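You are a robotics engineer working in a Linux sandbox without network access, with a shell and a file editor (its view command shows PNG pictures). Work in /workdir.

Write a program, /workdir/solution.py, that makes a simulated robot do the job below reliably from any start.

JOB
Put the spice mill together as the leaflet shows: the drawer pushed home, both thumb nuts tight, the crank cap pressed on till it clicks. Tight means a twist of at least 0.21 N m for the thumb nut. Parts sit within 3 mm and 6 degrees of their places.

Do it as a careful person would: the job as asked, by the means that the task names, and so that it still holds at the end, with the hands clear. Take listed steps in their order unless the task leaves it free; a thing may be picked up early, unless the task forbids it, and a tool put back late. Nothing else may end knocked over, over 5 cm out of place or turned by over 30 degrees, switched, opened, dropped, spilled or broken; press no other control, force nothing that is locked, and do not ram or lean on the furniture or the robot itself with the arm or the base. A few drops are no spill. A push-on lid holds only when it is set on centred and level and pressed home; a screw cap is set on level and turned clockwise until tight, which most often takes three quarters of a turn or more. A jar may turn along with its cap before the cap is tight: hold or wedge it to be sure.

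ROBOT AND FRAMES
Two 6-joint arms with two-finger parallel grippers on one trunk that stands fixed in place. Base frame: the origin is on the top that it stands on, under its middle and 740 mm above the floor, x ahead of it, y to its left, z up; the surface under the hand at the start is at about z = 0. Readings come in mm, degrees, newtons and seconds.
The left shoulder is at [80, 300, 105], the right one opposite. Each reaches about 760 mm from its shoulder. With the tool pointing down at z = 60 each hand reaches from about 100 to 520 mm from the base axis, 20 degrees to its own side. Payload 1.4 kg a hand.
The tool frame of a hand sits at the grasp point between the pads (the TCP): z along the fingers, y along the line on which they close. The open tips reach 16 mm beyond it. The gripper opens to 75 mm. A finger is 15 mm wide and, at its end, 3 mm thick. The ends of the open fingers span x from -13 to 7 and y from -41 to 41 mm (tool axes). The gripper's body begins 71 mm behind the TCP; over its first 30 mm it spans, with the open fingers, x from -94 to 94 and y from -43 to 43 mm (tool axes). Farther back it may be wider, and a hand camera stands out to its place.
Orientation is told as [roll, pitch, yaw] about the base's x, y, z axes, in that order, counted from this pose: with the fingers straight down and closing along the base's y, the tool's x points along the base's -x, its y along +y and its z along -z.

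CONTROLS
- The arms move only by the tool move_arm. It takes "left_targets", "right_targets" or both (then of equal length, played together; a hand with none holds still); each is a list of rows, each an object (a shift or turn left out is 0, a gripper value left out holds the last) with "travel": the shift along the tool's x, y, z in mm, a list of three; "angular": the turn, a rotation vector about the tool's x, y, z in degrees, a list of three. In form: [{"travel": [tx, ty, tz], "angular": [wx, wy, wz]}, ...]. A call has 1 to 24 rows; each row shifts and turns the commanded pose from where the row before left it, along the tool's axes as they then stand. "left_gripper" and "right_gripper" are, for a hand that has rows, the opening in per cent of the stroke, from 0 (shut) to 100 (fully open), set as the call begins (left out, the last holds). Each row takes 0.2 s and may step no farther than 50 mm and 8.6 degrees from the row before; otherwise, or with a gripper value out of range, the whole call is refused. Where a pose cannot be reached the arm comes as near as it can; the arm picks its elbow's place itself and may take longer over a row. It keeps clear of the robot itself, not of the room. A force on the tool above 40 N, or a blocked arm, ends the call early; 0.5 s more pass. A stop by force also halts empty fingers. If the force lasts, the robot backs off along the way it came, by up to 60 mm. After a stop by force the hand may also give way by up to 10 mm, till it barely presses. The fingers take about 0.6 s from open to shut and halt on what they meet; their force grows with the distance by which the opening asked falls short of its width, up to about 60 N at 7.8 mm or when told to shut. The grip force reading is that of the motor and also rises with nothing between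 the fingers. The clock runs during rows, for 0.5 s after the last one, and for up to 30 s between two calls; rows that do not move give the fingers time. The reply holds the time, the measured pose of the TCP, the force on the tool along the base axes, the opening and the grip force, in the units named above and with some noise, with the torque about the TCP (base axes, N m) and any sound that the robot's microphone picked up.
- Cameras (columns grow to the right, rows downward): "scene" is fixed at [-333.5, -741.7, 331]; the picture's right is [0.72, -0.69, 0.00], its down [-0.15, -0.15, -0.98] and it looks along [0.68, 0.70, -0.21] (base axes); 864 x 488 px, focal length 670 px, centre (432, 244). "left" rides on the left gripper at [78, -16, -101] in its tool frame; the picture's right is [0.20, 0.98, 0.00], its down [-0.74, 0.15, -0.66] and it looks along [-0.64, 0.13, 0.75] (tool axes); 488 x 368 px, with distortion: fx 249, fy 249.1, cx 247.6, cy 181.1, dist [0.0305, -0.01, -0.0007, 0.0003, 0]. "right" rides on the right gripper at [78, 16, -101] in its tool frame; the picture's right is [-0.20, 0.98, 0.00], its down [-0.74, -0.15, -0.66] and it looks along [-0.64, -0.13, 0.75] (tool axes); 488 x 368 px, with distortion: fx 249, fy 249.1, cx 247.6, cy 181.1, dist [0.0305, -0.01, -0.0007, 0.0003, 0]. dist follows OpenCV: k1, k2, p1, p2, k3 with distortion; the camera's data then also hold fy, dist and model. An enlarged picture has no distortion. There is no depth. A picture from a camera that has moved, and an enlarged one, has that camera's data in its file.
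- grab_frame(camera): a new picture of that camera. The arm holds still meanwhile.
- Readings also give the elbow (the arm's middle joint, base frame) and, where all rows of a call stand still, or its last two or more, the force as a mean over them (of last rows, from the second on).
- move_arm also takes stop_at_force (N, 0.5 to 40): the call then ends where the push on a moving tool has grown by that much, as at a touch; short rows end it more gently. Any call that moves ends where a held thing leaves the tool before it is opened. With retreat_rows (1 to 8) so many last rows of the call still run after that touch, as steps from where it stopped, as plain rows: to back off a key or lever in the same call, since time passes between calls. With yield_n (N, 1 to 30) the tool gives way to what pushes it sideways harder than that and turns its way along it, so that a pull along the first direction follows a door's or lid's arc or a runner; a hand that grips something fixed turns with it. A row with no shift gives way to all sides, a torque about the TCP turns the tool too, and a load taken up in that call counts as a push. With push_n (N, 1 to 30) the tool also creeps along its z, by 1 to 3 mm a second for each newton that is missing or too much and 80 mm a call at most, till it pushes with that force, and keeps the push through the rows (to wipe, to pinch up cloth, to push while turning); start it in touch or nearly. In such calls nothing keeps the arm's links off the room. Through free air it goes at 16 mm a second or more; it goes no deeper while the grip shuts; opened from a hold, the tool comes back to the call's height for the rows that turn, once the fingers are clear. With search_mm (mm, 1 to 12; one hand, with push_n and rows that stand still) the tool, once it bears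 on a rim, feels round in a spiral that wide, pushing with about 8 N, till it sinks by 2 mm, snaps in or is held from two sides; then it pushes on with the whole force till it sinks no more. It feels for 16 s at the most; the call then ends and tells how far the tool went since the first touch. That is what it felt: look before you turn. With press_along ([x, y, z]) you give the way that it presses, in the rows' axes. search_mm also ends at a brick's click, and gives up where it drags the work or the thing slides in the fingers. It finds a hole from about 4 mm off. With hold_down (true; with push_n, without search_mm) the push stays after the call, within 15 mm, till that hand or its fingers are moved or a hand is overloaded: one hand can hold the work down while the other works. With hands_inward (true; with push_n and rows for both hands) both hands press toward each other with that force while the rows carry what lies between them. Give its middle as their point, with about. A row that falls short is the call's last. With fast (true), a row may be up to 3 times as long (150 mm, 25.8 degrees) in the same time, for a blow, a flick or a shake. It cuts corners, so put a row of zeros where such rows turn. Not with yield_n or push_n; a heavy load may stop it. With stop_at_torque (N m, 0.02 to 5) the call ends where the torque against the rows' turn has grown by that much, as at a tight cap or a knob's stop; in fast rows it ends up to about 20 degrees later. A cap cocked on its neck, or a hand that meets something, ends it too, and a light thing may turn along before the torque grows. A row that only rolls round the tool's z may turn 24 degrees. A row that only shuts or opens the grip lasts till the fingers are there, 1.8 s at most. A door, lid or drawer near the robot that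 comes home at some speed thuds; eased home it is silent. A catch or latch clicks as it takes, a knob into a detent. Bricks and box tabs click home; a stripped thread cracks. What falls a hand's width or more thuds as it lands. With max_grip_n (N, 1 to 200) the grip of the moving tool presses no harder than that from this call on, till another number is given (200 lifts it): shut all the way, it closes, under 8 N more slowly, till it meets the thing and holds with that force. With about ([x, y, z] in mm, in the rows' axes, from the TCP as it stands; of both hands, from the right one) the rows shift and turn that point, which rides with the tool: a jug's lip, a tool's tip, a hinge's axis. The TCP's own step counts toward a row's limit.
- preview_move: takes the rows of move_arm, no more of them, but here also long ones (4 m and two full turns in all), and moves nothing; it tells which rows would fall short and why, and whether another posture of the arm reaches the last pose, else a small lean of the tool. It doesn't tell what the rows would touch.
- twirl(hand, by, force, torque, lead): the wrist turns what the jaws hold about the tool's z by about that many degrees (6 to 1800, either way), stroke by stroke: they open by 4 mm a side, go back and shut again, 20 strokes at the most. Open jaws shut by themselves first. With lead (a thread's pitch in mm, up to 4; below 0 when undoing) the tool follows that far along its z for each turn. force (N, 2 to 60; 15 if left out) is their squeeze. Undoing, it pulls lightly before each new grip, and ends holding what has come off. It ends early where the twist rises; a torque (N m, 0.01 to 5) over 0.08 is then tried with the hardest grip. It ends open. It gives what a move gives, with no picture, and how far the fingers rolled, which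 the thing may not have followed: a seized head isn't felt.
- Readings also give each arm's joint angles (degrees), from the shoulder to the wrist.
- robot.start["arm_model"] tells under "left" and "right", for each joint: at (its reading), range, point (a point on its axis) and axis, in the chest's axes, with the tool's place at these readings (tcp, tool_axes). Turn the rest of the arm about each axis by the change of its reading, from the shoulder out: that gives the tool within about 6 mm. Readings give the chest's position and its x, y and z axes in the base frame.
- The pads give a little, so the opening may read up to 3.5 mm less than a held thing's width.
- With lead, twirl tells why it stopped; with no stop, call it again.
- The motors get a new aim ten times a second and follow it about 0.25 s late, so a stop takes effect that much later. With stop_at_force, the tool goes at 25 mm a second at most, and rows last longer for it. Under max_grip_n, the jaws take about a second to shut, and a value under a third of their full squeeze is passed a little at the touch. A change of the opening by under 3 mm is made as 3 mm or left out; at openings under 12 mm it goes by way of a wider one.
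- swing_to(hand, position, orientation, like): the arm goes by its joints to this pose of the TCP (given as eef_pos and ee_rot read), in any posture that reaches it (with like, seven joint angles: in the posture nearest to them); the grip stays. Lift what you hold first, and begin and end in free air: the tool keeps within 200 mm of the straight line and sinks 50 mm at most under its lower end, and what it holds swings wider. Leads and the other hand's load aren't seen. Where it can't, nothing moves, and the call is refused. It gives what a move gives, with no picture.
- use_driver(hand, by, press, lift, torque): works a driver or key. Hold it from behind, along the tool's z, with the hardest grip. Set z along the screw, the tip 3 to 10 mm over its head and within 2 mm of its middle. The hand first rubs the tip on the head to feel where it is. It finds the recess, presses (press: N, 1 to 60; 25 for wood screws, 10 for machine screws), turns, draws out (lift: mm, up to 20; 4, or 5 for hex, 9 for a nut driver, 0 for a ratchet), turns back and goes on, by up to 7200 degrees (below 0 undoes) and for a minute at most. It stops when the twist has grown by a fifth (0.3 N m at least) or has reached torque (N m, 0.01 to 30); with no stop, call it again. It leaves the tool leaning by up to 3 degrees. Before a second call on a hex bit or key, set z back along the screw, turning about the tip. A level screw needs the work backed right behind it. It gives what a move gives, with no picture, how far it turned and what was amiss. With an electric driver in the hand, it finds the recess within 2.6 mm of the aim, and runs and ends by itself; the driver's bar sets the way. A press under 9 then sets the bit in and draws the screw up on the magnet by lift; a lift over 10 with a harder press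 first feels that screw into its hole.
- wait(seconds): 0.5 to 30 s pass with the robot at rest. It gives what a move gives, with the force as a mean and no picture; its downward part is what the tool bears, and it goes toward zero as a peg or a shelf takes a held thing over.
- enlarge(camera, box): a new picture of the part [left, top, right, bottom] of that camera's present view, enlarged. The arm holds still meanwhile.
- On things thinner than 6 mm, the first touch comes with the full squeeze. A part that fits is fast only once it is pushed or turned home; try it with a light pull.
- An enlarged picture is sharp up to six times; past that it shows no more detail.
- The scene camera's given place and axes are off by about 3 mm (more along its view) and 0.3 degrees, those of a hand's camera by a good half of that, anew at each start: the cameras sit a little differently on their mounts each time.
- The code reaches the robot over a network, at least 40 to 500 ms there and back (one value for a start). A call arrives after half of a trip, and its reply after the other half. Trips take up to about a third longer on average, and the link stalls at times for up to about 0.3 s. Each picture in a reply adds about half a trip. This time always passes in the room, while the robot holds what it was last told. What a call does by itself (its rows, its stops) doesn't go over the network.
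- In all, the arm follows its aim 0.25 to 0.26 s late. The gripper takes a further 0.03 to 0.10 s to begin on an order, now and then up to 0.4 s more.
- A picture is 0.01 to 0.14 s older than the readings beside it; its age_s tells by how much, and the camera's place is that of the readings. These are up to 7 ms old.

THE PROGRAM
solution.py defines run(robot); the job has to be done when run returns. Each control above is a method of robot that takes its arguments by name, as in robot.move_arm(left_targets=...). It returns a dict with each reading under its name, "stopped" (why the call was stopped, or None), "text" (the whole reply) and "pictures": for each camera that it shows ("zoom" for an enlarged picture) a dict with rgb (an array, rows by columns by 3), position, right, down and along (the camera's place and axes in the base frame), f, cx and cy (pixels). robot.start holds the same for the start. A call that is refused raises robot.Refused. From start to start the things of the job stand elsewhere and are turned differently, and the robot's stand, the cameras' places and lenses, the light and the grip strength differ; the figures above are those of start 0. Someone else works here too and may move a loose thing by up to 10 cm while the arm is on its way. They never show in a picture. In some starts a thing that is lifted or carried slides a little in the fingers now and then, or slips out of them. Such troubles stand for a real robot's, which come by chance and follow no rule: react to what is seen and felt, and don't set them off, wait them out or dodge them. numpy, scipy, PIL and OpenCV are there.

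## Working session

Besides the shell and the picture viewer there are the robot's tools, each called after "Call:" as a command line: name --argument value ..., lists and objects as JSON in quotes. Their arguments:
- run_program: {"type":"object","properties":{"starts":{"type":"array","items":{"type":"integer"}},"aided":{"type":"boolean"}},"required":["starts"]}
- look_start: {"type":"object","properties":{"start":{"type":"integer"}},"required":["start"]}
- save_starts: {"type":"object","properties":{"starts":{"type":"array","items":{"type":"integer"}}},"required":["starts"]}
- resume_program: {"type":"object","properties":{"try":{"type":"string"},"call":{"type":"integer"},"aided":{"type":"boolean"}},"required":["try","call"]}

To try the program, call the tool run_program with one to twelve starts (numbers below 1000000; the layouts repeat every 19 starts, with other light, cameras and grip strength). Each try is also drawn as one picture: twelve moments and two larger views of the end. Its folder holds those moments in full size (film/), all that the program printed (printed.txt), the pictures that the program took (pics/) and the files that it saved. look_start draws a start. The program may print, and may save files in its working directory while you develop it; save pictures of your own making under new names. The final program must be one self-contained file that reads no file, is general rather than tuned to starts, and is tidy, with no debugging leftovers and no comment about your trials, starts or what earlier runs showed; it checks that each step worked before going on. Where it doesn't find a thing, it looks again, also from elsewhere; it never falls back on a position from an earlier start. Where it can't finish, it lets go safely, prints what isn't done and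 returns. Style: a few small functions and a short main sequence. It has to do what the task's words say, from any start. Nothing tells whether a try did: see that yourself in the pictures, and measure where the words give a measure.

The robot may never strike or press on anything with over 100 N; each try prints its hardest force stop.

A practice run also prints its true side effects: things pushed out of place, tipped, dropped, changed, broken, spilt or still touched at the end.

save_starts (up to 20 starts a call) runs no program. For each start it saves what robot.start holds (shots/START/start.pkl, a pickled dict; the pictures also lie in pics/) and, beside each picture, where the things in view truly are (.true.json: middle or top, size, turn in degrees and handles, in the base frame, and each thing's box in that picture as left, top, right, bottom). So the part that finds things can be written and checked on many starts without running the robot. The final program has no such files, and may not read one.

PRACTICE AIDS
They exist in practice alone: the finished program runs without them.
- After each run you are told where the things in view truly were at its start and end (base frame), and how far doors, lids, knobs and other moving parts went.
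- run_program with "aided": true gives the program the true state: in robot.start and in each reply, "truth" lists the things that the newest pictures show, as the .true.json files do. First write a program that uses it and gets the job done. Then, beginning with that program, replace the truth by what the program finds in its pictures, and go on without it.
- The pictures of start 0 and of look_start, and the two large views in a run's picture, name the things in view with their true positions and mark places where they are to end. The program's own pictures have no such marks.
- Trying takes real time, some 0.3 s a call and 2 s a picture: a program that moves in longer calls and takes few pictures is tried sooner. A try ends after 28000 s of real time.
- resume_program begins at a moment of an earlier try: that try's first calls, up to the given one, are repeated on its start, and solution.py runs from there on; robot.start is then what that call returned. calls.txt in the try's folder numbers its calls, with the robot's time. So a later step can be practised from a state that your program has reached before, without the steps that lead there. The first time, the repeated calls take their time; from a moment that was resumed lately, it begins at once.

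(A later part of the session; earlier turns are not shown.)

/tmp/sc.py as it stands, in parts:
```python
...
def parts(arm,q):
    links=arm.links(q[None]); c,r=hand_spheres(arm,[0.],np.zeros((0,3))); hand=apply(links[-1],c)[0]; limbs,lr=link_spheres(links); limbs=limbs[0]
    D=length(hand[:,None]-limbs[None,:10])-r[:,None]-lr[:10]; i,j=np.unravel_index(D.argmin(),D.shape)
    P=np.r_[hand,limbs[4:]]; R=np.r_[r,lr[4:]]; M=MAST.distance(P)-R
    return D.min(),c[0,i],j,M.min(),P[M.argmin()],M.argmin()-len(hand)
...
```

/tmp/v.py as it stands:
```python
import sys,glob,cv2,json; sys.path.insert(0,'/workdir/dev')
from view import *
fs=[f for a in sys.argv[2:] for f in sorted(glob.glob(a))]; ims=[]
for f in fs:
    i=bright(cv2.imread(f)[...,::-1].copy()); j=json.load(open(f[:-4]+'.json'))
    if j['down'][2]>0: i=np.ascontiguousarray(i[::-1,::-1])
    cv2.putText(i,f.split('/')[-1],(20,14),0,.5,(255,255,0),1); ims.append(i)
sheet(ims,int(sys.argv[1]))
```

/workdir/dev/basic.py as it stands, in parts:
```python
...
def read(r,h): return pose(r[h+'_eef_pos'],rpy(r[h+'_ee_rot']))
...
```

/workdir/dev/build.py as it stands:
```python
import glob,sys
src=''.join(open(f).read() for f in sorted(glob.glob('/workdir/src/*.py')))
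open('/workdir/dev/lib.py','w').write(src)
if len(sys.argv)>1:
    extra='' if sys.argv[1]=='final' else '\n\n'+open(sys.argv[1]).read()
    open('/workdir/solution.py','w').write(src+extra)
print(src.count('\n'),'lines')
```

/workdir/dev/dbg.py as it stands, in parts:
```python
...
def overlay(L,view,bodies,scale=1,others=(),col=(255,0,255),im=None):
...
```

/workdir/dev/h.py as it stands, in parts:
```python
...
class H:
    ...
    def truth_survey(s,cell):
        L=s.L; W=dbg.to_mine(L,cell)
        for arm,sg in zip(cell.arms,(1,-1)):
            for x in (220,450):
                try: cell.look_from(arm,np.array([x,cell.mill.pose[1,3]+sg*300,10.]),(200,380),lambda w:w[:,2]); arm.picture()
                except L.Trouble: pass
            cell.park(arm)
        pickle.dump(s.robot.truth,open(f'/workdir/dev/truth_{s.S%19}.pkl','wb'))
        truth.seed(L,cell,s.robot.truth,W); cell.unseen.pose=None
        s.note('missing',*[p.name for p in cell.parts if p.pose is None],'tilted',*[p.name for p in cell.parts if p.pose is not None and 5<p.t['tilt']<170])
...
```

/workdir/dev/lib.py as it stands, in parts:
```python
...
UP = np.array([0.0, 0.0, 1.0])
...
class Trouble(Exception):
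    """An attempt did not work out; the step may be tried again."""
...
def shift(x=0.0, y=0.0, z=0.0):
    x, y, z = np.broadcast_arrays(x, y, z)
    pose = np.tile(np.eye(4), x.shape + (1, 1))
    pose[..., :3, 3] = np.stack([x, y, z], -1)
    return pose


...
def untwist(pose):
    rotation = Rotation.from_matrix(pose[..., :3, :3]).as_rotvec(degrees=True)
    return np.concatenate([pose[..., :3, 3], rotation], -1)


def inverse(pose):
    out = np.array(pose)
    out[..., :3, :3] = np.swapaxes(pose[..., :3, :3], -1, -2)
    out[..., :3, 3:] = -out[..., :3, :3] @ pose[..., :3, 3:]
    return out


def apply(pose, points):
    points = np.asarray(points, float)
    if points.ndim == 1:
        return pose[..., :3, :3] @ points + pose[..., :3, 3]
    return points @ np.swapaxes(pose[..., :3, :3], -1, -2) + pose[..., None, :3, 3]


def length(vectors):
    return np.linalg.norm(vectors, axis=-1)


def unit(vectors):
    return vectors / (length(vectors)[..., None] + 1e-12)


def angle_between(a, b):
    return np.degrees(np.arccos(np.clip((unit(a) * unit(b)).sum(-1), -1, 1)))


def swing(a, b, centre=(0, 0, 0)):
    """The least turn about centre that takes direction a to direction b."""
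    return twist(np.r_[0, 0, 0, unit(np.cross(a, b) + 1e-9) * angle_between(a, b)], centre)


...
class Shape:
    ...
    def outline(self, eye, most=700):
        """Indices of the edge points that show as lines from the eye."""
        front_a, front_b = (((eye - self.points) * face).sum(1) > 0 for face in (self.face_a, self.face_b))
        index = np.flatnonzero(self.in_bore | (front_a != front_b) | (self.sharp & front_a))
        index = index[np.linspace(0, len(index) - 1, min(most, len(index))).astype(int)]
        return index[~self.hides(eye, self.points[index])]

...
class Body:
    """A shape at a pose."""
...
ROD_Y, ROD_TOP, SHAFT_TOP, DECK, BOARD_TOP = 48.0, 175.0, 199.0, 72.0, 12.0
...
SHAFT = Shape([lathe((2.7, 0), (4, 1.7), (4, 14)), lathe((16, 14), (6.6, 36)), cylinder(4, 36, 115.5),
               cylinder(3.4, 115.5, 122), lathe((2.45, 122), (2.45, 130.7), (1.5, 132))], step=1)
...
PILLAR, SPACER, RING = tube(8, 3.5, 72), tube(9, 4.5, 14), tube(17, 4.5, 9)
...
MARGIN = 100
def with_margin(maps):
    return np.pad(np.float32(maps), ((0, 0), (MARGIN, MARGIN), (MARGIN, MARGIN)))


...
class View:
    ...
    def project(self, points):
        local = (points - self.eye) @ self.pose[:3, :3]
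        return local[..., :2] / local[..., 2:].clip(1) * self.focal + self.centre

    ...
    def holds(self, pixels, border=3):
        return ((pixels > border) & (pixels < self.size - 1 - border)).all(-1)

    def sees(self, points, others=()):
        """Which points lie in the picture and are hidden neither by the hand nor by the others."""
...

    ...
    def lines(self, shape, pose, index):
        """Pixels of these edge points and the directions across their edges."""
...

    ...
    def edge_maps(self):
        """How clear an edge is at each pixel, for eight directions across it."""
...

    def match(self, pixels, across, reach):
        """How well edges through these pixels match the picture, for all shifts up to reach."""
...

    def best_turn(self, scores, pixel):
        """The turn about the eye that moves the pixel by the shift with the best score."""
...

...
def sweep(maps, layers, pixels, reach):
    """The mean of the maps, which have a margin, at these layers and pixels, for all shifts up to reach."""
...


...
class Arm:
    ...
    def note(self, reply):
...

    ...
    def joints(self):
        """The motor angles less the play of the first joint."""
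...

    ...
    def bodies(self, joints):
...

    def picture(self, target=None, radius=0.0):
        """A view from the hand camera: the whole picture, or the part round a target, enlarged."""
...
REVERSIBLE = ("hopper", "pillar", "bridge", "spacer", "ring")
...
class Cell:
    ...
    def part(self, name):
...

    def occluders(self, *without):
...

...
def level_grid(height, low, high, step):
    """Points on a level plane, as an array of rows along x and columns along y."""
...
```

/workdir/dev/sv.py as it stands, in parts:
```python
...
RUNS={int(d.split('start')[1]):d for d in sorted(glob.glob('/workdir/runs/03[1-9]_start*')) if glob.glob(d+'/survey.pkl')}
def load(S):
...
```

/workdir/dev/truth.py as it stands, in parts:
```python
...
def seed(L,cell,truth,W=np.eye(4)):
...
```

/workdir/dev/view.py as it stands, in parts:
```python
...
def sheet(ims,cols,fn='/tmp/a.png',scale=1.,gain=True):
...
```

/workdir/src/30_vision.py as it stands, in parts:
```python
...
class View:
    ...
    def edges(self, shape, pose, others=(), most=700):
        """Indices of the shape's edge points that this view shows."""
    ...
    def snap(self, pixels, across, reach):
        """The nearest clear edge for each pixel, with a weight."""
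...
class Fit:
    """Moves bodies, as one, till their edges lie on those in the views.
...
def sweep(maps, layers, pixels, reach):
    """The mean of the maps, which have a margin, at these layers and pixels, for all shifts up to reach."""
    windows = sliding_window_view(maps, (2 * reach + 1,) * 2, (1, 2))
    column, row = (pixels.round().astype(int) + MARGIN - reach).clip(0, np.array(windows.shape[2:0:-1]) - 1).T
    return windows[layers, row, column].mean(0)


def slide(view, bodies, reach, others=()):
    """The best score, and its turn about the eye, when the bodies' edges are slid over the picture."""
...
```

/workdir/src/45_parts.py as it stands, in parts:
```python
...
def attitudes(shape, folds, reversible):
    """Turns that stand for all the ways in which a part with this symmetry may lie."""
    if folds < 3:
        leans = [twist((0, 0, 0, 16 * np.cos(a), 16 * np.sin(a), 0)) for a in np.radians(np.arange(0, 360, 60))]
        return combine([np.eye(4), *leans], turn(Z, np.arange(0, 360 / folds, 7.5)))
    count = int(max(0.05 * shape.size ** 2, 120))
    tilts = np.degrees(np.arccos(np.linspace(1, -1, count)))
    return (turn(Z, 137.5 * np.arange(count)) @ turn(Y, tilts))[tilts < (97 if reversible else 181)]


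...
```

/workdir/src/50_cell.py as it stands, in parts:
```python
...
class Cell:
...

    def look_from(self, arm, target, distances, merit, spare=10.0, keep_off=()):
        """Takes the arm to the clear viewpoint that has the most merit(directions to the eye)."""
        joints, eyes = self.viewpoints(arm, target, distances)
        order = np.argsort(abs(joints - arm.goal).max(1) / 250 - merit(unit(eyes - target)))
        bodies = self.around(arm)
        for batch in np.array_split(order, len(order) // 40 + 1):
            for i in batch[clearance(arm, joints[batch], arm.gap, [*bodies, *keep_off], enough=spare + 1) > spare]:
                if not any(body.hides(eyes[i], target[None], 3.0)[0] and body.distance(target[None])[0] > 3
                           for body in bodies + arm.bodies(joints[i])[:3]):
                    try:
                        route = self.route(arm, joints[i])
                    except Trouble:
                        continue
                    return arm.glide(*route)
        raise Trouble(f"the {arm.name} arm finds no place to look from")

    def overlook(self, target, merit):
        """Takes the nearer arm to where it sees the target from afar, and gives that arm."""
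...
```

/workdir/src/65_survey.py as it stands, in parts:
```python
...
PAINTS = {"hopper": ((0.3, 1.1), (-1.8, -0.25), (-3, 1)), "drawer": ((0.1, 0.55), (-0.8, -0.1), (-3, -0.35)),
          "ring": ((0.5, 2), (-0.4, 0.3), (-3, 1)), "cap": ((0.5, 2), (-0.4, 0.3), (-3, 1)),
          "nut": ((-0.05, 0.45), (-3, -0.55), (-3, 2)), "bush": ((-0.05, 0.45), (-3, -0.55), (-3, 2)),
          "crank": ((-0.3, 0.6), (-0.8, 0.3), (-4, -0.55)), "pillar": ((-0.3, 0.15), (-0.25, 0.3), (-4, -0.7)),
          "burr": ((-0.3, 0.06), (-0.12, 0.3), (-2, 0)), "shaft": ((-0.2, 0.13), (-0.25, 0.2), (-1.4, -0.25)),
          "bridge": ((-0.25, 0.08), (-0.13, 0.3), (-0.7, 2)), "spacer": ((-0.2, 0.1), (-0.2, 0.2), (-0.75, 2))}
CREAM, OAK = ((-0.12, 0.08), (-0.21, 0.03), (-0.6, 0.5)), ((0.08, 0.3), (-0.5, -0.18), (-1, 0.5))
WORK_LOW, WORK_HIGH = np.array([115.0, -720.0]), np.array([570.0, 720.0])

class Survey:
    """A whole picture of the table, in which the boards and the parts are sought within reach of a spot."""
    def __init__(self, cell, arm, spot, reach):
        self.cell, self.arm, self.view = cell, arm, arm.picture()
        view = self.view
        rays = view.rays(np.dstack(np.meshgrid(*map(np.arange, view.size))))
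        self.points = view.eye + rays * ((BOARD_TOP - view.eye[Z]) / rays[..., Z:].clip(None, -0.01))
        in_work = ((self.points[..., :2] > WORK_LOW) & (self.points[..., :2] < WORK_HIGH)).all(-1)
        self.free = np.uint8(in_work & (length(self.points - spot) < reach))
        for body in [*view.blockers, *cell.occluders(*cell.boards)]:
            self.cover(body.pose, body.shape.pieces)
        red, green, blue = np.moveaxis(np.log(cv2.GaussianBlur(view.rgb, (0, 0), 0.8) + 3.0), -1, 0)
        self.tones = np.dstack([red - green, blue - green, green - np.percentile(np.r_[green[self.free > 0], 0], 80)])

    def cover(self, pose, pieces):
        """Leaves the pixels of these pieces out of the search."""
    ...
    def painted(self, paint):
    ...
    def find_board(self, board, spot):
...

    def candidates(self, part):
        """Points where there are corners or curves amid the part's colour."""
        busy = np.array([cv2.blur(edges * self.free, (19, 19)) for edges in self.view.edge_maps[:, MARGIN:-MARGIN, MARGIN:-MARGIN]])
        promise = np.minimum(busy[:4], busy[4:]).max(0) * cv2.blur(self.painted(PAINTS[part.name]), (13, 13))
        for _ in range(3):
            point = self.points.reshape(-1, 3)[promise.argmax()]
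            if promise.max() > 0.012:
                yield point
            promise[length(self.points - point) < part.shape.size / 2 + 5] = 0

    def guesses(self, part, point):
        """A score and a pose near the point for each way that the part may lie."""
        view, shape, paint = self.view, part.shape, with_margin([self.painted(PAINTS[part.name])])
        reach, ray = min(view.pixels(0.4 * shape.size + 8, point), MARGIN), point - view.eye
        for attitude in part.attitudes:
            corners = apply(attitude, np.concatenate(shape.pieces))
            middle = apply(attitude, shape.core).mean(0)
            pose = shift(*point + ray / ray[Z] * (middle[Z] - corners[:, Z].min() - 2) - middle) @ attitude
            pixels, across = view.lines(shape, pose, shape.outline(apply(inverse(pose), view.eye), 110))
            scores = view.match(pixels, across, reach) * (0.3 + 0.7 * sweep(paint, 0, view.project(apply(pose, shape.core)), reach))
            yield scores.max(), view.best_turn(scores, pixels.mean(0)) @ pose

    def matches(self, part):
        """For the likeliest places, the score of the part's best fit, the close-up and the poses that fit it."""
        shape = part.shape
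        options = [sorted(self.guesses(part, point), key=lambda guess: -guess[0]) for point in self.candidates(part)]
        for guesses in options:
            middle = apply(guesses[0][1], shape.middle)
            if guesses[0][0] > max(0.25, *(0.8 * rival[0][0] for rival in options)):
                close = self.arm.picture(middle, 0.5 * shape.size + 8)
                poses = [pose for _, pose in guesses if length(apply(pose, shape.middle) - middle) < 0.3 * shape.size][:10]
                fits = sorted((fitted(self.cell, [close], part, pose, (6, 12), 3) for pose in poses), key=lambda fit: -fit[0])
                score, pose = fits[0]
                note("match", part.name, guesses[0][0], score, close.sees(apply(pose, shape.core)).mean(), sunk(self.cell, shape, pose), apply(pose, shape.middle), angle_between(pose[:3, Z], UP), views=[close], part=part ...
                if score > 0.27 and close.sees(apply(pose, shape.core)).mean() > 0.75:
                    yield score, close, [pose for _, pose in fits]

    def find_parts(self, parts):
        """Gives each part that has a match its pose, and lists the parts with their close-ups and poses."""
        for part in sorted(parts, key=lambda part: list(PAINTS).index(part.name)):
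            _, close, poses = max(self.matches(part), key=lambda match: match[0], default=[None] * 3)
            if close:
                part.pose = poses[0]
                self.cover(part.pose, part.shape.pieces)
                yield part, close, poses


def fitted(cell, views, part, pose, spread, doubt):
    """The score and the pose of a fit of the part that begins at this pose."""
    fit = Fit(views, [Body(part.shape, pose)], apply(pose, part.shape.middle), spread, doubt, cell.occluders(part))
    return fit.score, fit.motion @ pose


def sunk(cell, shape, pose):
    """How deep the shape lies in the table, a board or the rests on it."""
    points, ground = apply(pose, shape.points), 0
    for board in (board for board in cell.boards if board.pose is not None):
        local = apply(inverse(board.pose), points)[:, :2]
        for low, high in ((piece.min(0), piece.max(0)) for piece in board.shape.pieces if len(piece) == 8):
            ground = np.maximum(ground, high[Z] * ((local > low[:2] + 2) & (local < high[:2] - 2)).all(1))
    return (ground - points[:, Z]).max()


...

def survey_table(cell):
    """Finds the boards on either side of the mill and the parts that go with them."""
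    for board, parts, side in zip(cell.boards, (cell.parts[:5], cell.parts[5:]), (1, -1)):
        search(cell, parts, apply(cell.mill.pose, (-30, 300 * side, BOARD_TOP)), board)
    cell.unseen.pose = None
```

```bash
cd /workdir/runs/044_start2; cut -c1-150 notes.txt | head -70
```

```text
55 == saved prep cpu 14 real 153 clock 111.10
59 look 0 [335. 420. 12.] [-2.9 -2.1 9.3]
59 board 0.63 0.62
60 match drawer 0.54 0.33 1.00 -0.51 [249.1 402.6 40.8] 10.14
61 match drawer 0.45 0.30 1.00 3.58 [218.4 407.1 32.5] 16.51
62 match burr 0.34 0.16 0.87 16.73 [405.7 502.5 18.9] 4.42
63 match shaft 0.57 0.31 1.00 7.11 [393.8 479.5 58.2] 38.45
64 match shaft 0.54 0.29 1.00 -9.87 [387. 412.4 49.6] 113.24
65 match shaft 0.55 0.26 1.00 31.26 [426.9 502.  31.9] 139.52
65 trouble the left arm finds no place to look from
67 look 1 [335. 340. 12.] [-2.4 1.6 9.6]
68 match bush 0.81 0.60 1.00 -4.18 [204.7 305.8 12.8] 0.86
69 match burr 0.49 0.38 1.00 18.45 [408.5 552.5 12. ] 6.28
69 trouble the left arm finds no place to look from
71 look 2 [435. 340. 12.] [-0.2 -0.7 10. ]
72 match hopper 0.74 0.60 1.00 -1.23 [392.5 279.1 34. ] 27.62
73 match hopper 0.66 0.60 1.00 -1.37 [392.5 279.1 34.1] 27.43
73 trouble the left arm finds no place to look from
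75 look 3 [475. 280. 12.] [0.4 3.1 9.5]
79 look 0 [ 355. -180.  12.] [-1.3 -0.2 9.9]
79 board 0.70 0.45
80 match ring 0.68 0.63 1.00 -1.59 [ 210.6 -182.3  15.5] 39.39
81 match cap 0.77 0.65 1.00 1.66 [ 376.9 -203.  19. ] 0.79
82 match nut 0.81 0.80 1.00 -0.87 [ 333.5 -205.  20.2] 2.88
83 match nut 0.47 0.27 0.78 0.74 [ 390.8 -257.4  23.7] 51.50
84 match crank 0.39 0.23 1.00 -10.11 [ 502.8 -213.5  46. ] 17.25
85 match pillar 0.72 0.71 1.00 2.73 [ 462.4 -185.9  45.5] 1.49
86 match pillar 0.54 0.30 1.00 2.55 [ 390.1 -101.9  45.9] 19.28
87 match pillar 0.52 0.42 1.00 -0.53 [ 393.6 -120.8  31.5] 71.09
88 match bridge 0.49 0.48 1.00 9.00 [ 258.1 -187.8  17.6] 11.89
89 match bridge 0.43 0.31 1.00 -6.44 [531.7 -66.7 16.8] 21.33
90 match bridge 0.39 0.87 0.67 3.07 [ 257.9 -139.8  23.1] 10.40
91 match spacer 0.62 0.56 1.00 -12.12 [ 547.3 -114.4  21.6] 85.10
92 match spacer 0.63 0.18 1.00 3.59 [ 239.4 -139.3  18.4] 79.55
92 trouble the right arm finds no place to look from
94 look 1 [ 415. -220.  12.] [-4.8 1.6 8.6]
95 match crank 0.46 0.32 1.00 -11.66 [ 500.3 -262.8  47.5] 15.97
97 confirm crank 0.23 [33.9 15.3] 0.54 -3.06 45.68 [ 511.6 -267.7  36. ] 15.83
99 look 2 [315. -80. 12.] [ 0.9 -2.5 9.6]
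100 match crank 0.43 0.33 0.55 -5.52 [ 498.8 -248.6  51.1] 26.88
102 look 3 [ 335. -220.  12.] [-2.5 -3.7 9. ]
103 match crank 0.39 0.36 0.80 1.05 [ 443.7 -488.6  22.7] 22.10
104 match crank 0.45 0.29 1.00 -26.88 [ 415.6 -484.1  56.6] 11.22
106 confirm crank 0.24 [26.2 21.6] 2.23 28.38 37.11 [ 460.2 -497.5  -2. ] 23.99
106 trouble the right arm finds no place to look from
110 look 5 [355. 60. 12.] [-1.9 4.9 8.5]
111 match crank 0.35 0.22 0.98 -1.92 [534.6 -41.9 33.9] 21.58
113 look 6 [395. 60. 12.] [-2.7 1.9 9.4]
114 match crank 0.25 0.15 1.00 -4.00 [ 539. -141.  41.7] 21.68
117 look 7 [ 395. -260.  12.] [-4.9 -1.6 8.6]
118 match crank 0.41 0.25 0.90 10.08 [ 467.8 -495.7  25.4] 20.55
118 trouble the right arm finds no place to look from
120 look 9 [ 255. -220.  12.] [-1.2 -2.8 9.5]
121 match crank 0.32 0.40 0.92 -9.35 [ 531.6 -142.2  41.8] 15.18
123 confirm crank 0.23 [38. 15.3] 3.31 -0.13 34.68 [ 539.2 -135.5  32.6] 15.38
127 look 10 [435. 80. 12.] [-5.4 4.7 7. ]
128 match crank 0.41 0.47 0.75 -1.17 [ 507.4 -442.  35.8] 20.45
130 look 11 [355. 100. 12.] [-4.3 3.1 8.5]
130 == saved 0 cpu 100 real 407 clock 362.30
```

```bash
cd /workdir/runs/044_start2; python3 /tmp/v.py 4 fit0059* fit0060* fit0062* fit0063* fit0069* fit0079* fit0083* fit0084* fit0088* fit0090* fit0091* fit0086*
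```

```text
Traceback (most recent call last):
  File "/tmp/v.py", line 5, in <module>
    i=bright(cv2.imread(f)[...,::-1].copy()); j=json.load(open(f[:-4]+'.json'))
                                                          ~~~~^^^^^^^^^^^^^^^^
FileNotFoundError: [Errno 2] No such file or directory: 'fit0059_board_board.json'
```

View /tmp/a.png

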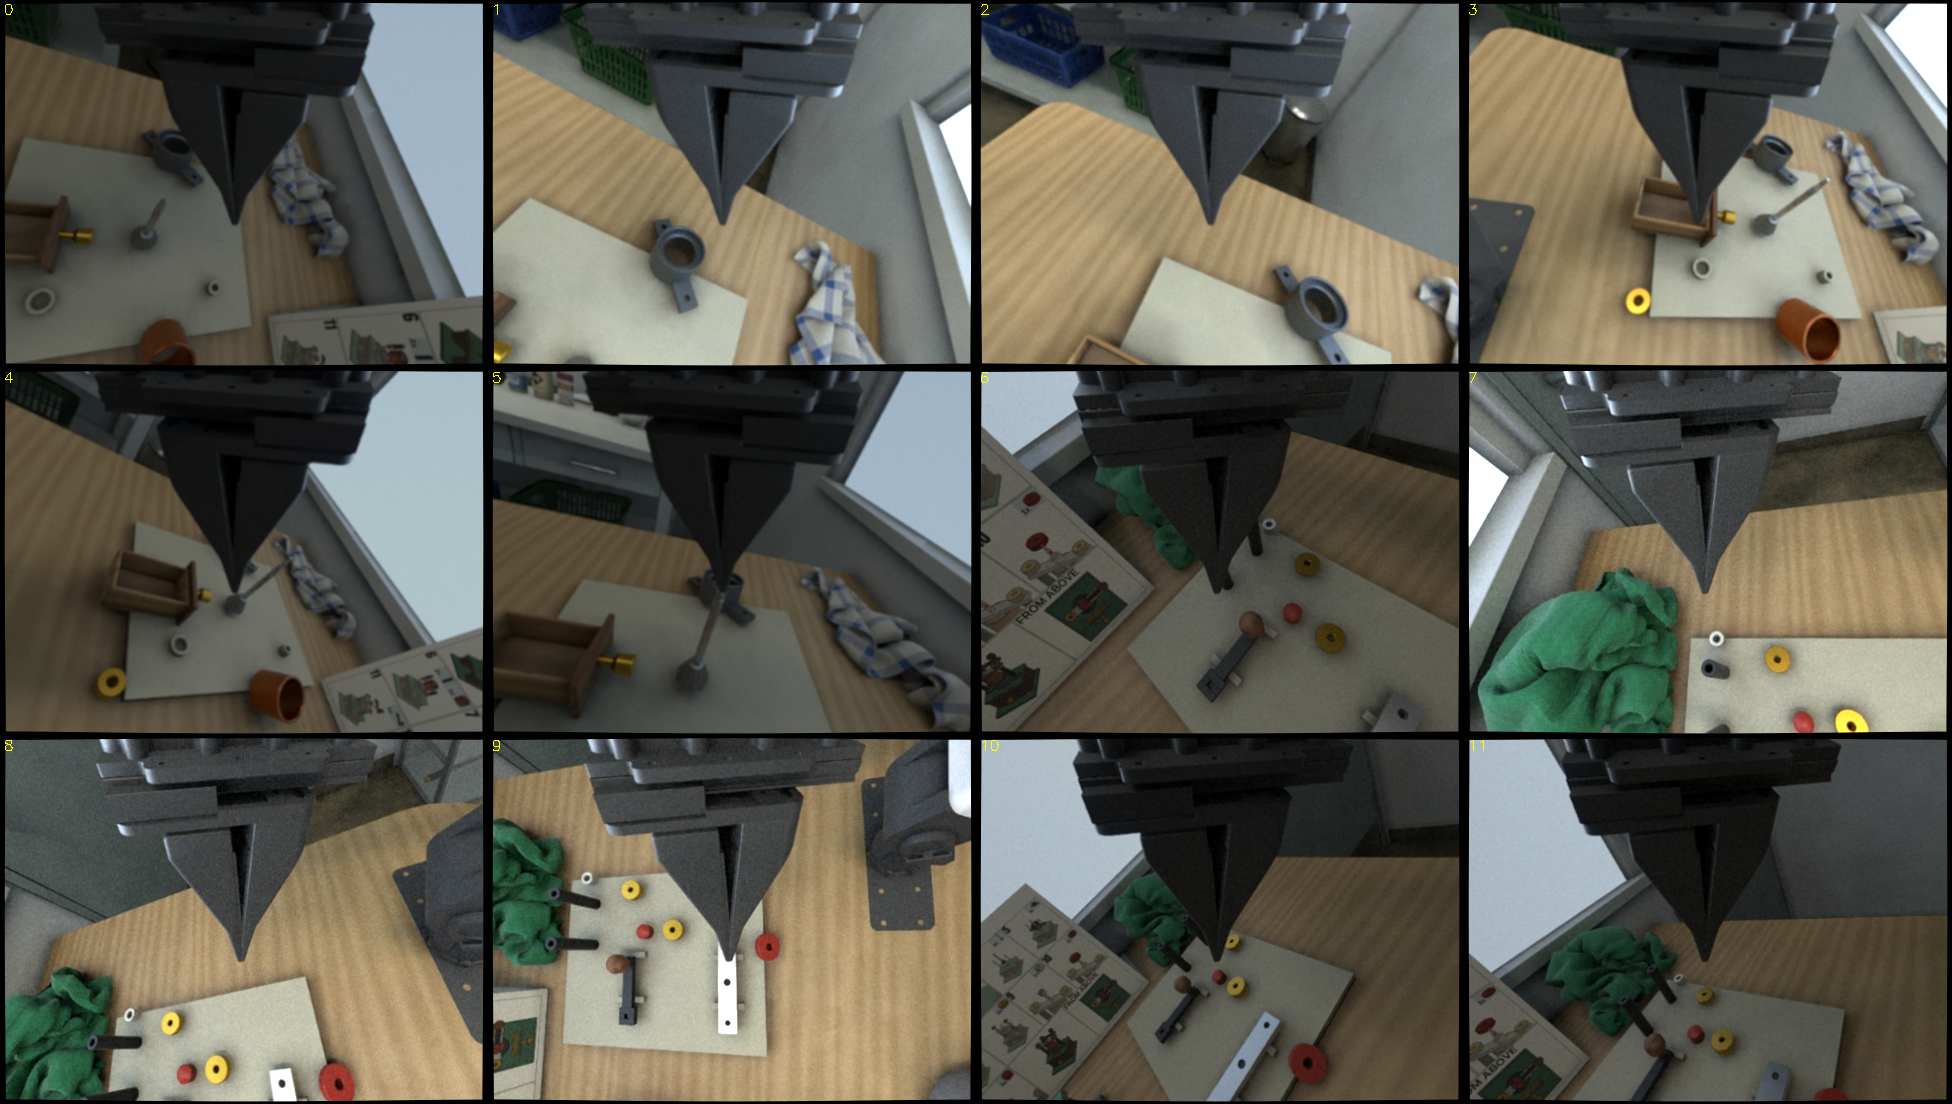

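```bash
cat > /tmp/m.py <<'E'
import sys,cv2; sys.path.insert(0,'/workdir/dev')
from view import *
sc=float(sys.argv[2]); ims=[]
for f in sys.argv[3:]:
    i=cv2.imread(f)[...,::-1].copy(); cv2.putText(i,f.split('/')[-1][3:-4],(3,i.shape[0]-8),0,.6,(255,255,0),1); ims.append(i)
sheet(ims,int(sys.argv[1]),scale=sc)
E
cd /workdir/runs/044_start2; python3 /tmp/m.py 4 0.8 fit0059* fit0060* fit0062* fit0063* fit0069* fit0079* fit0083* fit0084* fit0088* fit0090* fit0091* fit0086*
```

```text
(no output)
```

View /tmp/a.png

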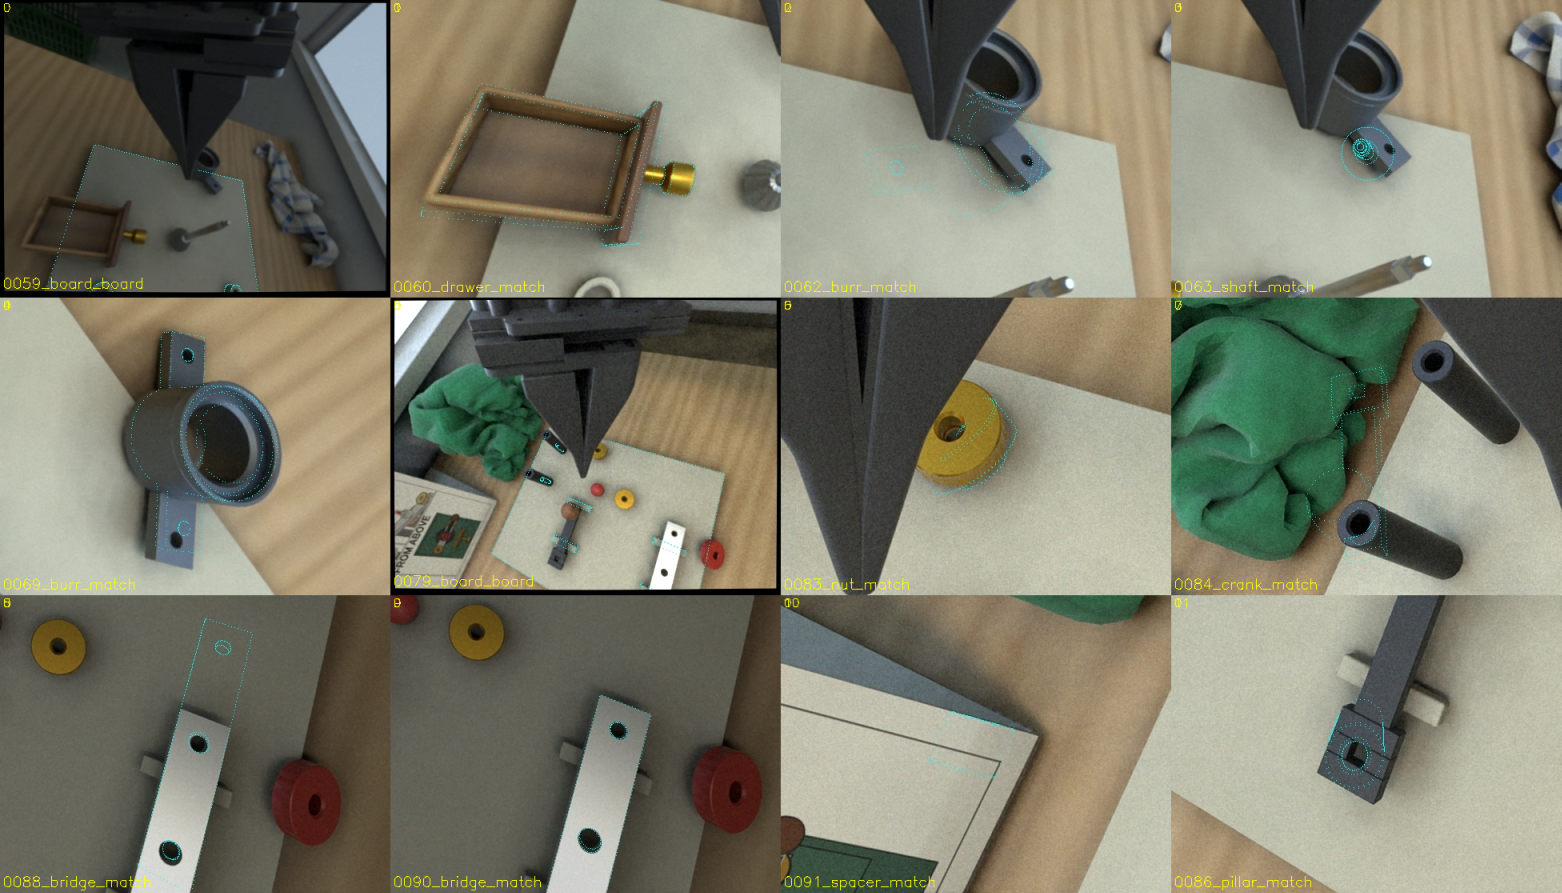

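```bash
cd /workdir/dev && cat > cb.py <<'E'
"coarse-stage bench"
from sv import *
import truth,time,collections,os
def cases(S,ks=(0,3,4)):
    cell,shots,T,W=load(S); truth.seed(L,cell,T,W); true={id(p):(p.pose,getattr(p,'t',None)) for p in cell.parts}
    for s in shots:
        if s['k'] not in ks: continue
        arm=s['arm']; side=1 if arm.name=='left' else -1; v=s['whole']; arm.picture=lambda *a:v
        vis=[]
        for p in cell.parts: p.pose=true[id(p)][0]
        for p in (cell.parts[:5] if side>0 else cell.parts[5:]):
            if p.pose is not None and v.sees(apply(p.pose,p.shape.points[::7]),cell.occluders(p,*cell.boards)).mean()>0.93 and v.holds(v.project(p.middle),25): vis.append(p)
        for p in cell.parts: p.pose=None
        sv=L.Survey(cell,arm,apply(cell.mill.pose,(-30,300*side,12)),290)
        for b in cell.boards: sv.cover(b.pose,b.shape.pieces[1:])
        yield cell,s,sv,vis,true
def right(v,p,pose,true,cell):
    for q in cell.parts:
        if q.name==p.name and true[id(q)][0] is not None:
            tp,t=true[id(q)]; m=apply(tp,p.shape.middle); g=apply(pose,p.shape.middle)
            off=length(np.cross(m-v.eye,unit(g-v.eye))); tilt=angle_between(pose[:3,2],UP)
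            dt=min(abs(tilt-t['tilt']),abs(180-tilt-t['tilt']) if p.shape.size<60 or p.name in REVERSIBLE else 999)
            if off<6+0.05*p.shape.size and dt<(22 if p.shape.size>60 else 90):
                if len(p.spins)>2 or t['tilt']>3 or min(abs(untwist(inverse(tp@s)@pose)[5]) for s in p.spins)<12: return True
    return False
def main(starts,names):
    res=collections.defaultdict(list); cpu=collections.Counter(); ims=[]
    for S in starts:
        for cell,s,sv,vis,true in cases(S):
            for p in {p.name:p for p in vis}.values():
                if names and p.name not in names: continue
                t0=time.process_time(); opts=sv.options(p); cpu[p.name]+=time.process_time()-t0
                rank=next((k for k,o in enumerate(opts) if right(sv.view,p,o[0][1],true,cell)),9)
                res[p.name].append((rank,opts[rank][0][0] if rank<9 else np.nan,max([o[0][0] for o in opts if not right(sv.view,p,o[0][1],true,cell)],default=0)))
                if rank>0:
                    im=dbg.overlay(L,sv.view,[Body(p.shape,o[0][1]) for o in opts[:1]],col=(0,255,255))
                    for c in sv.candidates(p): cv2.circle(im,tuple(map(int,sv.view.project(c))),2,(255,0,0),-1)
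                    cv2.imwrite(f'/tmp/cb/xxx{p.name}_{S}_{s["k"]}_r{rank}.jpg',dbg.up(sv.view,im)[...,::-1])
    for n,r in res.items():
        r=np.array(r); print(f'{n:7s} n={len(r):3d} top1 {np.sum(r[:,0]==0):3d} top2 {np.sum(r[:,0]<2):3d} any {np.sum(r[:,0]<9):3d} true {np.nanpercentile(r[:,1],[10,50])} false {np.percentile(r[:,2],[50,90])} {cpu[n]/len(r):.1f}s')
if __name__=='__main__':
    os.makedirs('/tmp/cb',exist_ok=True); L.note=lambda *a,**k:0
    main(sorted(RUNS)[::int(os.environ.get('STEP',1))],sys.argv[1:])
E
cd /workdir && python3 - <<'E'
p='src/65_survey.py'; s=open(p).read()
s=s.replace('''        in_work = ((self.points[..., :2] > WORK_LOW) & (self.points[..., :2] < WORK_HIGH)).all(-1)
        self.free = np.uint8(in_work & (length(self.points - spot) < reach))
''','''        self.near = ((self.points[..., :2] > WORK_LOW) & (self.points[..., :2] < WORK_HIGH)).all(-1) & (length(self.points - spot) < reach)
        self.free = np.uint8(view.rgb.any(-1))
''').replace("green[self.free > 0]","green[self.near * self.free > 0]").replace("np.array([570.0, 720.0])","np.array([545.0, 720.0])")
i=s.index("    def candidates"); j=s.index("    def find_parts")
s=s[:i]+'''    def candidates(self, part):
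        """Points where there are corners or curves amid the part's colour."""
        busy = np.array([cv2.blur(edges * self.free, (19, 19)) for edges in self.view.edge_maps[:, MARGIN:-MARGIN, MARGIN:-MARGIN]])
        promise = np.minimum(busy[:4], busy[4:]).max(0) * cv2.blur(self.painted(PAINTS[part.name]), (13, 13)) * self.near
        for _ in range(5):
            point = self.points.reshape(-1, 3)[promise.argmax()]
            if promise.max() > 0.008:
                yield point
            promise[length(self.points - point) < part.shape.size / 2 + 5] = 0

    def guesses(self, part, point):
        """A score and a pose near the point for each way that the part may lie."""
        view, shape, paint = self.view, part.shape, with_margin([self.painted(PAINTS[part.name])])
        reach, ray = min(view.pixels(0.4 * shape.size + 8, point), MARGIN), point - view.eye
        for attitude in part.attitudes:
            middle = apply(attitude, shape.core).mean(0)
            pose = shift(*point + ray / ray[Z] * (middle[Z] - apply(attitude, shape.points)[:, Z].min() - 2) - middle) @ attitude
            pixels, across = view.lines(shape, pose, shape.outline(apply(inverse(pose), view.eye), 170))
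            apart = np.unique((pixels / 2.5).round() @ (1, 9999), return_index=True)[1]
            scores = view.match(pixels[apart], across[apart], reach) * (0.4 + 0.6 * sweep(paint, 0, view.project(apply(pose, shape.core)), reach))
            yield (scores.max() - 0.15) * len(apart) ** 0.5, view.best_turn(scores, pixels.mean(0)) @ pose

    def options(self, part):
        options = [sorted(self.guesses(part, point), key=lambda guess: -guess[0]) for point in self.candidates(part)]
        return sorted(options, key=lambda guesses: -guesses[0][0])

'''+s[s.index("    def matches"):]
open(p,'w').write(s)
E
python3 dev/build.py; cd dev; export OMP_NUM_THREADS=1; rm -rf /tmp/cb; (STEP=2 timeout 560 python3 cb.py drawer shaft hopper bush nut cap ring > /tmp/c1.txt 2>&1 &) ; STEP=2 timeout 560 python3 cb.py burr crank pillar bridge spacer; sleep 5; cat /tmp/c1.txt
```

```text
1568 lines
burr    n=  9 top1   9 top2   9 any   9 true [3.48 4.42] false [1.42 2.38] 4.2s
pillar  n= 13 top1   3 top2   7 any  12 true [2.57 3.44] false [3.69 4.29] 2.0s
spacer  n= 17 top1  13 top2  14 any  15 true [2.74 3.25] false [2.74 2.94] 0.7s
crank   n= 19 top1  10 top2  13 any  13 true [3.44 4.45] false [3.5 3.8] 5.5s
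bridge  n= 14 top1  12 top2  13 any  13 true [2.93 3.85] false [2.92 4.08] 3.3s
```

```bash
sleep 20; cat /tmp/c1.txt; ls /tmp/cb | wc -l; cd /tmp/cb; python3 /tmp/m.py 4 0.9 $(ls *crank* | head -6) $(ls *pillar* | head -3) $(ls *bridge* | head -1) $(ls *spacer*r9* | head -2)
```

```text
27
```

View /tmp/a.png

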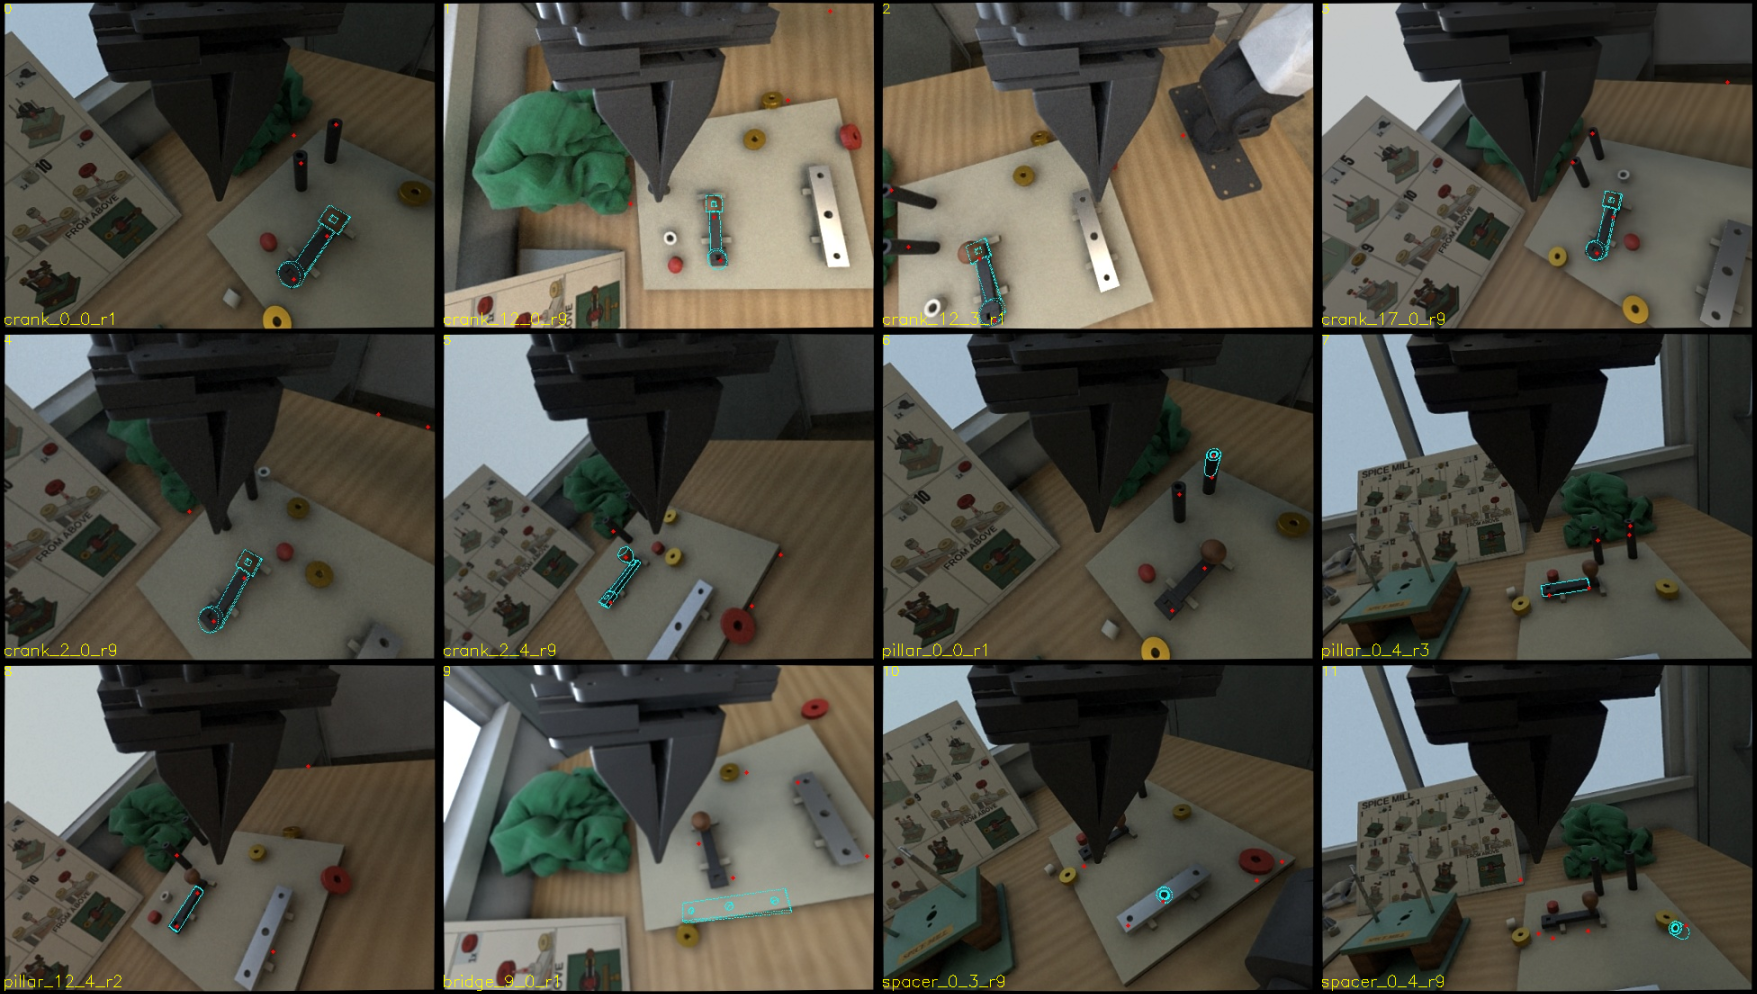

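```bash
cd /workdir && python3 - <<'E'
p='src/30_vision.py'; s=open(p).read()
s=s.replace('''    windows = sliding_window_view(maps, (2 * reach + 1,) * 2, (1, 2))
''','''    size, step = (2 * reach + 1,) * 2, 1 + (reach > 24)
    windows = sliding_window_view(maps, size, (1, 2))[..., ::step, ::step]
''').replace("    return windows[layers, row, column].mean(0)","    return cv2.resize(windows[layers, row, column].mean(0), size)")
open(p,'w').write(s)

p='src/50_cell.py'; s=open(p).read()
s=s.replace("def look_from(self, arm, target, distances, merit, spare=10.0, keep_off=()):","def look_from(self, arm, target, distances, merit, spare=10.0, keep_off=(), subject=None):")
s=s.replace("for body in bodies + arm.bodies(joints[i])[:3]):","for body in bodies + arm.bodies(joints[i])[:3] if body is not subject):")
open(p,'w').write(s)

p='src/45_parts.py'; s=open(p).read()
s=s.replace("[tilts < (97 if reversible else 181)]","[tilts < (97 if reversible else 115 if shape is SHAFT else 181)]")
open(p,'w').write(s)

p='src/65_survey.py'; s=open(p).read()
i=s.index("    def options"); j=s.index("def survey_table")
s=s[:i]+'''    def matches(self, part):
        """For the likeliest places, the score of the part's best fit, the close-up and the poses that fit it."""
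        shape = part.shape
        options = [sorted(self.guesses(part, point), key=lambda guess: -guess[0]) for point in self.candidates(part)]
        options, tried = sorted(options, key=lambda guesses: -guesses[0][0]), []
        for guesses in options:
            middle = apply(guesses[0][1], shape.middle)
            if guesses[0][0] < max(2.2, 0.8 * options[0][0][0]) or any(length(middle - old) < 10 for old in tried):
                continue
            tried.append(middle)
            close = self.arm.picture(middle, 0.5 * shape.size + 8)
            poses = [pose for _, pose in guesses if length(apply(pose, shape.middle) - middle) < 0.3 * shape.size][:10]
            fits = sorted((fitted(self.cell, [close], part, pose, (5, 12), 3) for pose in poses), key=lambda fit: -fit[0])
            score, pose = fits[0]
            note("match", part.name, guesses[0][0], score, support(self.cell, close, part, pose), close.sees(apply(pose, shape.core)).mean(), sunk(self.cell, shape, pose), apply(pose, shape.middle), angle_between(pose[:3, Z], UP), views=[close], part=part, pose=pose)
            if score > 0.3 and close.sees(apply(pose, shape.core)).mean() > 0.7:
                yield score, close, [pose for k, (_, pose) in enumerate(fits) if k < 6]

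    def find_parts(self, parts):
        """Gives each part that has a match its pose, and lists the parts with their close-ups and poses."""
        for part in sorted(parts, key=lambda part: list(PAINTS).index(part.name)):
            for board in self.cell.boards:
                if part.shape is SPACER and board.pose is not None:  # sockets and rests look much like the spacer
                    self.cover(board.pose, board.shape.pieces[1:])
            _, close, poses = max(self.matches(part), key=lambda match: match[0], default=[None] * 3)
            if close:
                part.pose = poses[0]
                self.cover(part.pose, part.shape.pieces)
                yield part, close, poses


def fitted(cell, views, part, pose, spread, doubt):
    """The score and the pose of a fit of the part that begins at this pose."""
    fit = Fit(views, [Body(part.shape, pose)], apply(pose, part.shape.middle), spread, doubt, cell.occluders(part))
    return fit.score, fit.motion @ pose


def support(cell, view, part, pose):
    """How well the picture bears out the quarter of the part that matches it least."""
    shape = part.shape
    index = view.edges(shape, pose, cell.occluders(part))
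    if len(index) < 20:
        return 0.0
    pixels, across = view.lines(shape, pose, index)
    targets, strength = view.snap(pixels, across, 2)
    scores = strength * np.exp(-0.5 * (length(targets - pixels) / 1.5) ** 2)
    return min(chunk.mean() for axis in pixels.T for chunk in np.array_split(scores[axis.argsort()], 4))


def sunk(cell, shape, pose):
    """How deep the shape lies in the table, a board or the rests on it."""
    points, ground = apply(pose, shape.points), 0
    for board in (board for board in cell.boards if board.pose is not None):
        local = apply(inverse(board.pose), points)[:, :2]
        for low, high in ((piece.min(0), piece.max(0)) for piece in board.shape.pieces if len(piece) == 8):
            ground = np.maximum(ground, high[Z] * ((local > low[:2] + 2) & (local < high[:2] - 2)).all(1))
    return (ground - points[:, Z]).max()


def crossing(cell, part, pose, views):
    """Fits the part where the lines of sight of two views cross. Gives the score, the pose and the lines' gap."""
    views, gap, eyes = [copy(view) for view in views], np.zeros(3), np.array([view.eye for view in views])
    for reach in (14, 2):
        middle, spots = apply(pose, part.shape.middle), []
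        for view in views:
            slid = slide(view, [Body(part.shape, pose)], view.pixels(reach, middle), cell.occluders(part))[1] @ pose
            spots.append(apply(fitted(cell, [view], part, slid, (1, 0.01), 0.7)[1], part.shape.middle))
        rays = spots - np.array([view.eye for view in views])
        spots += rays * np.linalg.lstsq(rays.T * (1, -1), spots[1] - spots[0], rcond=None)[0][:, None]
        for view, spot in zip(views, spots):
            view.pose = shift(*spots.mean(0) - spot) @ view.pose
        score, pose = fitted(cell, views, part, shift(*spots.mean(0) - middle) @ pose, (3, 10), 2)
    return score, pose, 2 * length(views[0].eye - eyes[0]), views


def plumb(shape, pose):
    """The pose, turned about the shape's middle till its axis is upright or upside down."""
    return swing(pose[:3, Z], UP * np.sign(pose[Z, Z]), apply(pose, shape.middle)) @ pose


def confirm(cell, arm, part, first, poses):
    """Looks at a match from another side. Gives the part's pose, resting on the ground, if it is there."""
    shape, way = part.shape, unit(first.eye - part.middle)
    try:
        cell.look_from(arm, part.middle, (200, 380), lambda ways: np.minimum(angle_between(ways, way) / 50, 1) + ways[:, Z], subject=part)
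    except Trouble:
        return None
    views = [first, arm.picture(part.middle, 0.5 * shape.size + 16)]
    poses = [plumb(shape, poses[0]), *(pose for k, pose in enumerate(poses) if all(
        length(untwist(inverse(old) @ pose)[3:5 + (len(part.spins) < 3)]) > 6 for old in poses[:k]))]
    score, pose, gap, views = max((crossing(cell, part, pose, views) for pose in poses), key=lambda fit: fit[0])
    note("confirm", part.name, len(poses), score, [support(cell, v, part, pose) * 100 for v in views], gap, sunk(cell, shape, pose), angle_between(way, views[1].eye - part.middle), apply(pose, shape.middle), angle_between(pose[:3, Z], UP), views=views, part=part, pose=pose)
    if abs(pose[Z, Z]) > np.cos(np.radians(4)):
        pose = plumb(shape, pose)
    depth = sunk(cell, shape, pose)
    if score > 0.33 and gap < 8 and -12 < depth < 7:
        return shift(z=depth * (depth > -5)) @ pose


def search(cell, parts, spot, board=None):
    """Looks round a spot, from one place after another, till it has found the parts and the board."""
    points = level_grid(BOARD_TOP, WORK_LOW + 60, WORK_HIGH - 60, 20).reshape(-1, 3)
    interest, ways = np.exp(-length(points - spot) / 150), [-UP]
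    for look in range(12):
        target = points[interest.argmax()]
        interest[length(points - target) < 30] *= 0.5
        try:
            arm = cell.overlook(target, lambda way: way[:, Z] + np.min([angle_between(way, old) for old in ways], 0).clip(0, 25) / 80)
        except Trouble:
            continue
        survey = Survey(cell, arm, spot, 290 + 20 * look)
        pixels = survey.view.project(points)
        interest[survey.view.sees(points, cell.occluders(*cell.boards)) & survey.view.holds(pixels, 40)] *= 0.3
        ways.append(unit(survey.view.eye - target))
        note("look", look, target, ways[-1] * 10)
        if board and board.pose is None:
            survey.find_board(board, spot)
            if board.pose is None:
                continue
        for part, close, poses in list(survey.find_parts(part for part in parts if part.pose is None)):
            part.pose = confirm(cell, arm, part, close, poses)
        if all(part.pose is not None for part in parts):
            return
    raise Trouble("not to be found: " + ", ".join(part.name for part in parts if part.pose is None))


'''+s[j:]
open(p,'w').write(s)
E
python3 dev/build.py dev/t15.py
```

```text
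1594 lines
```

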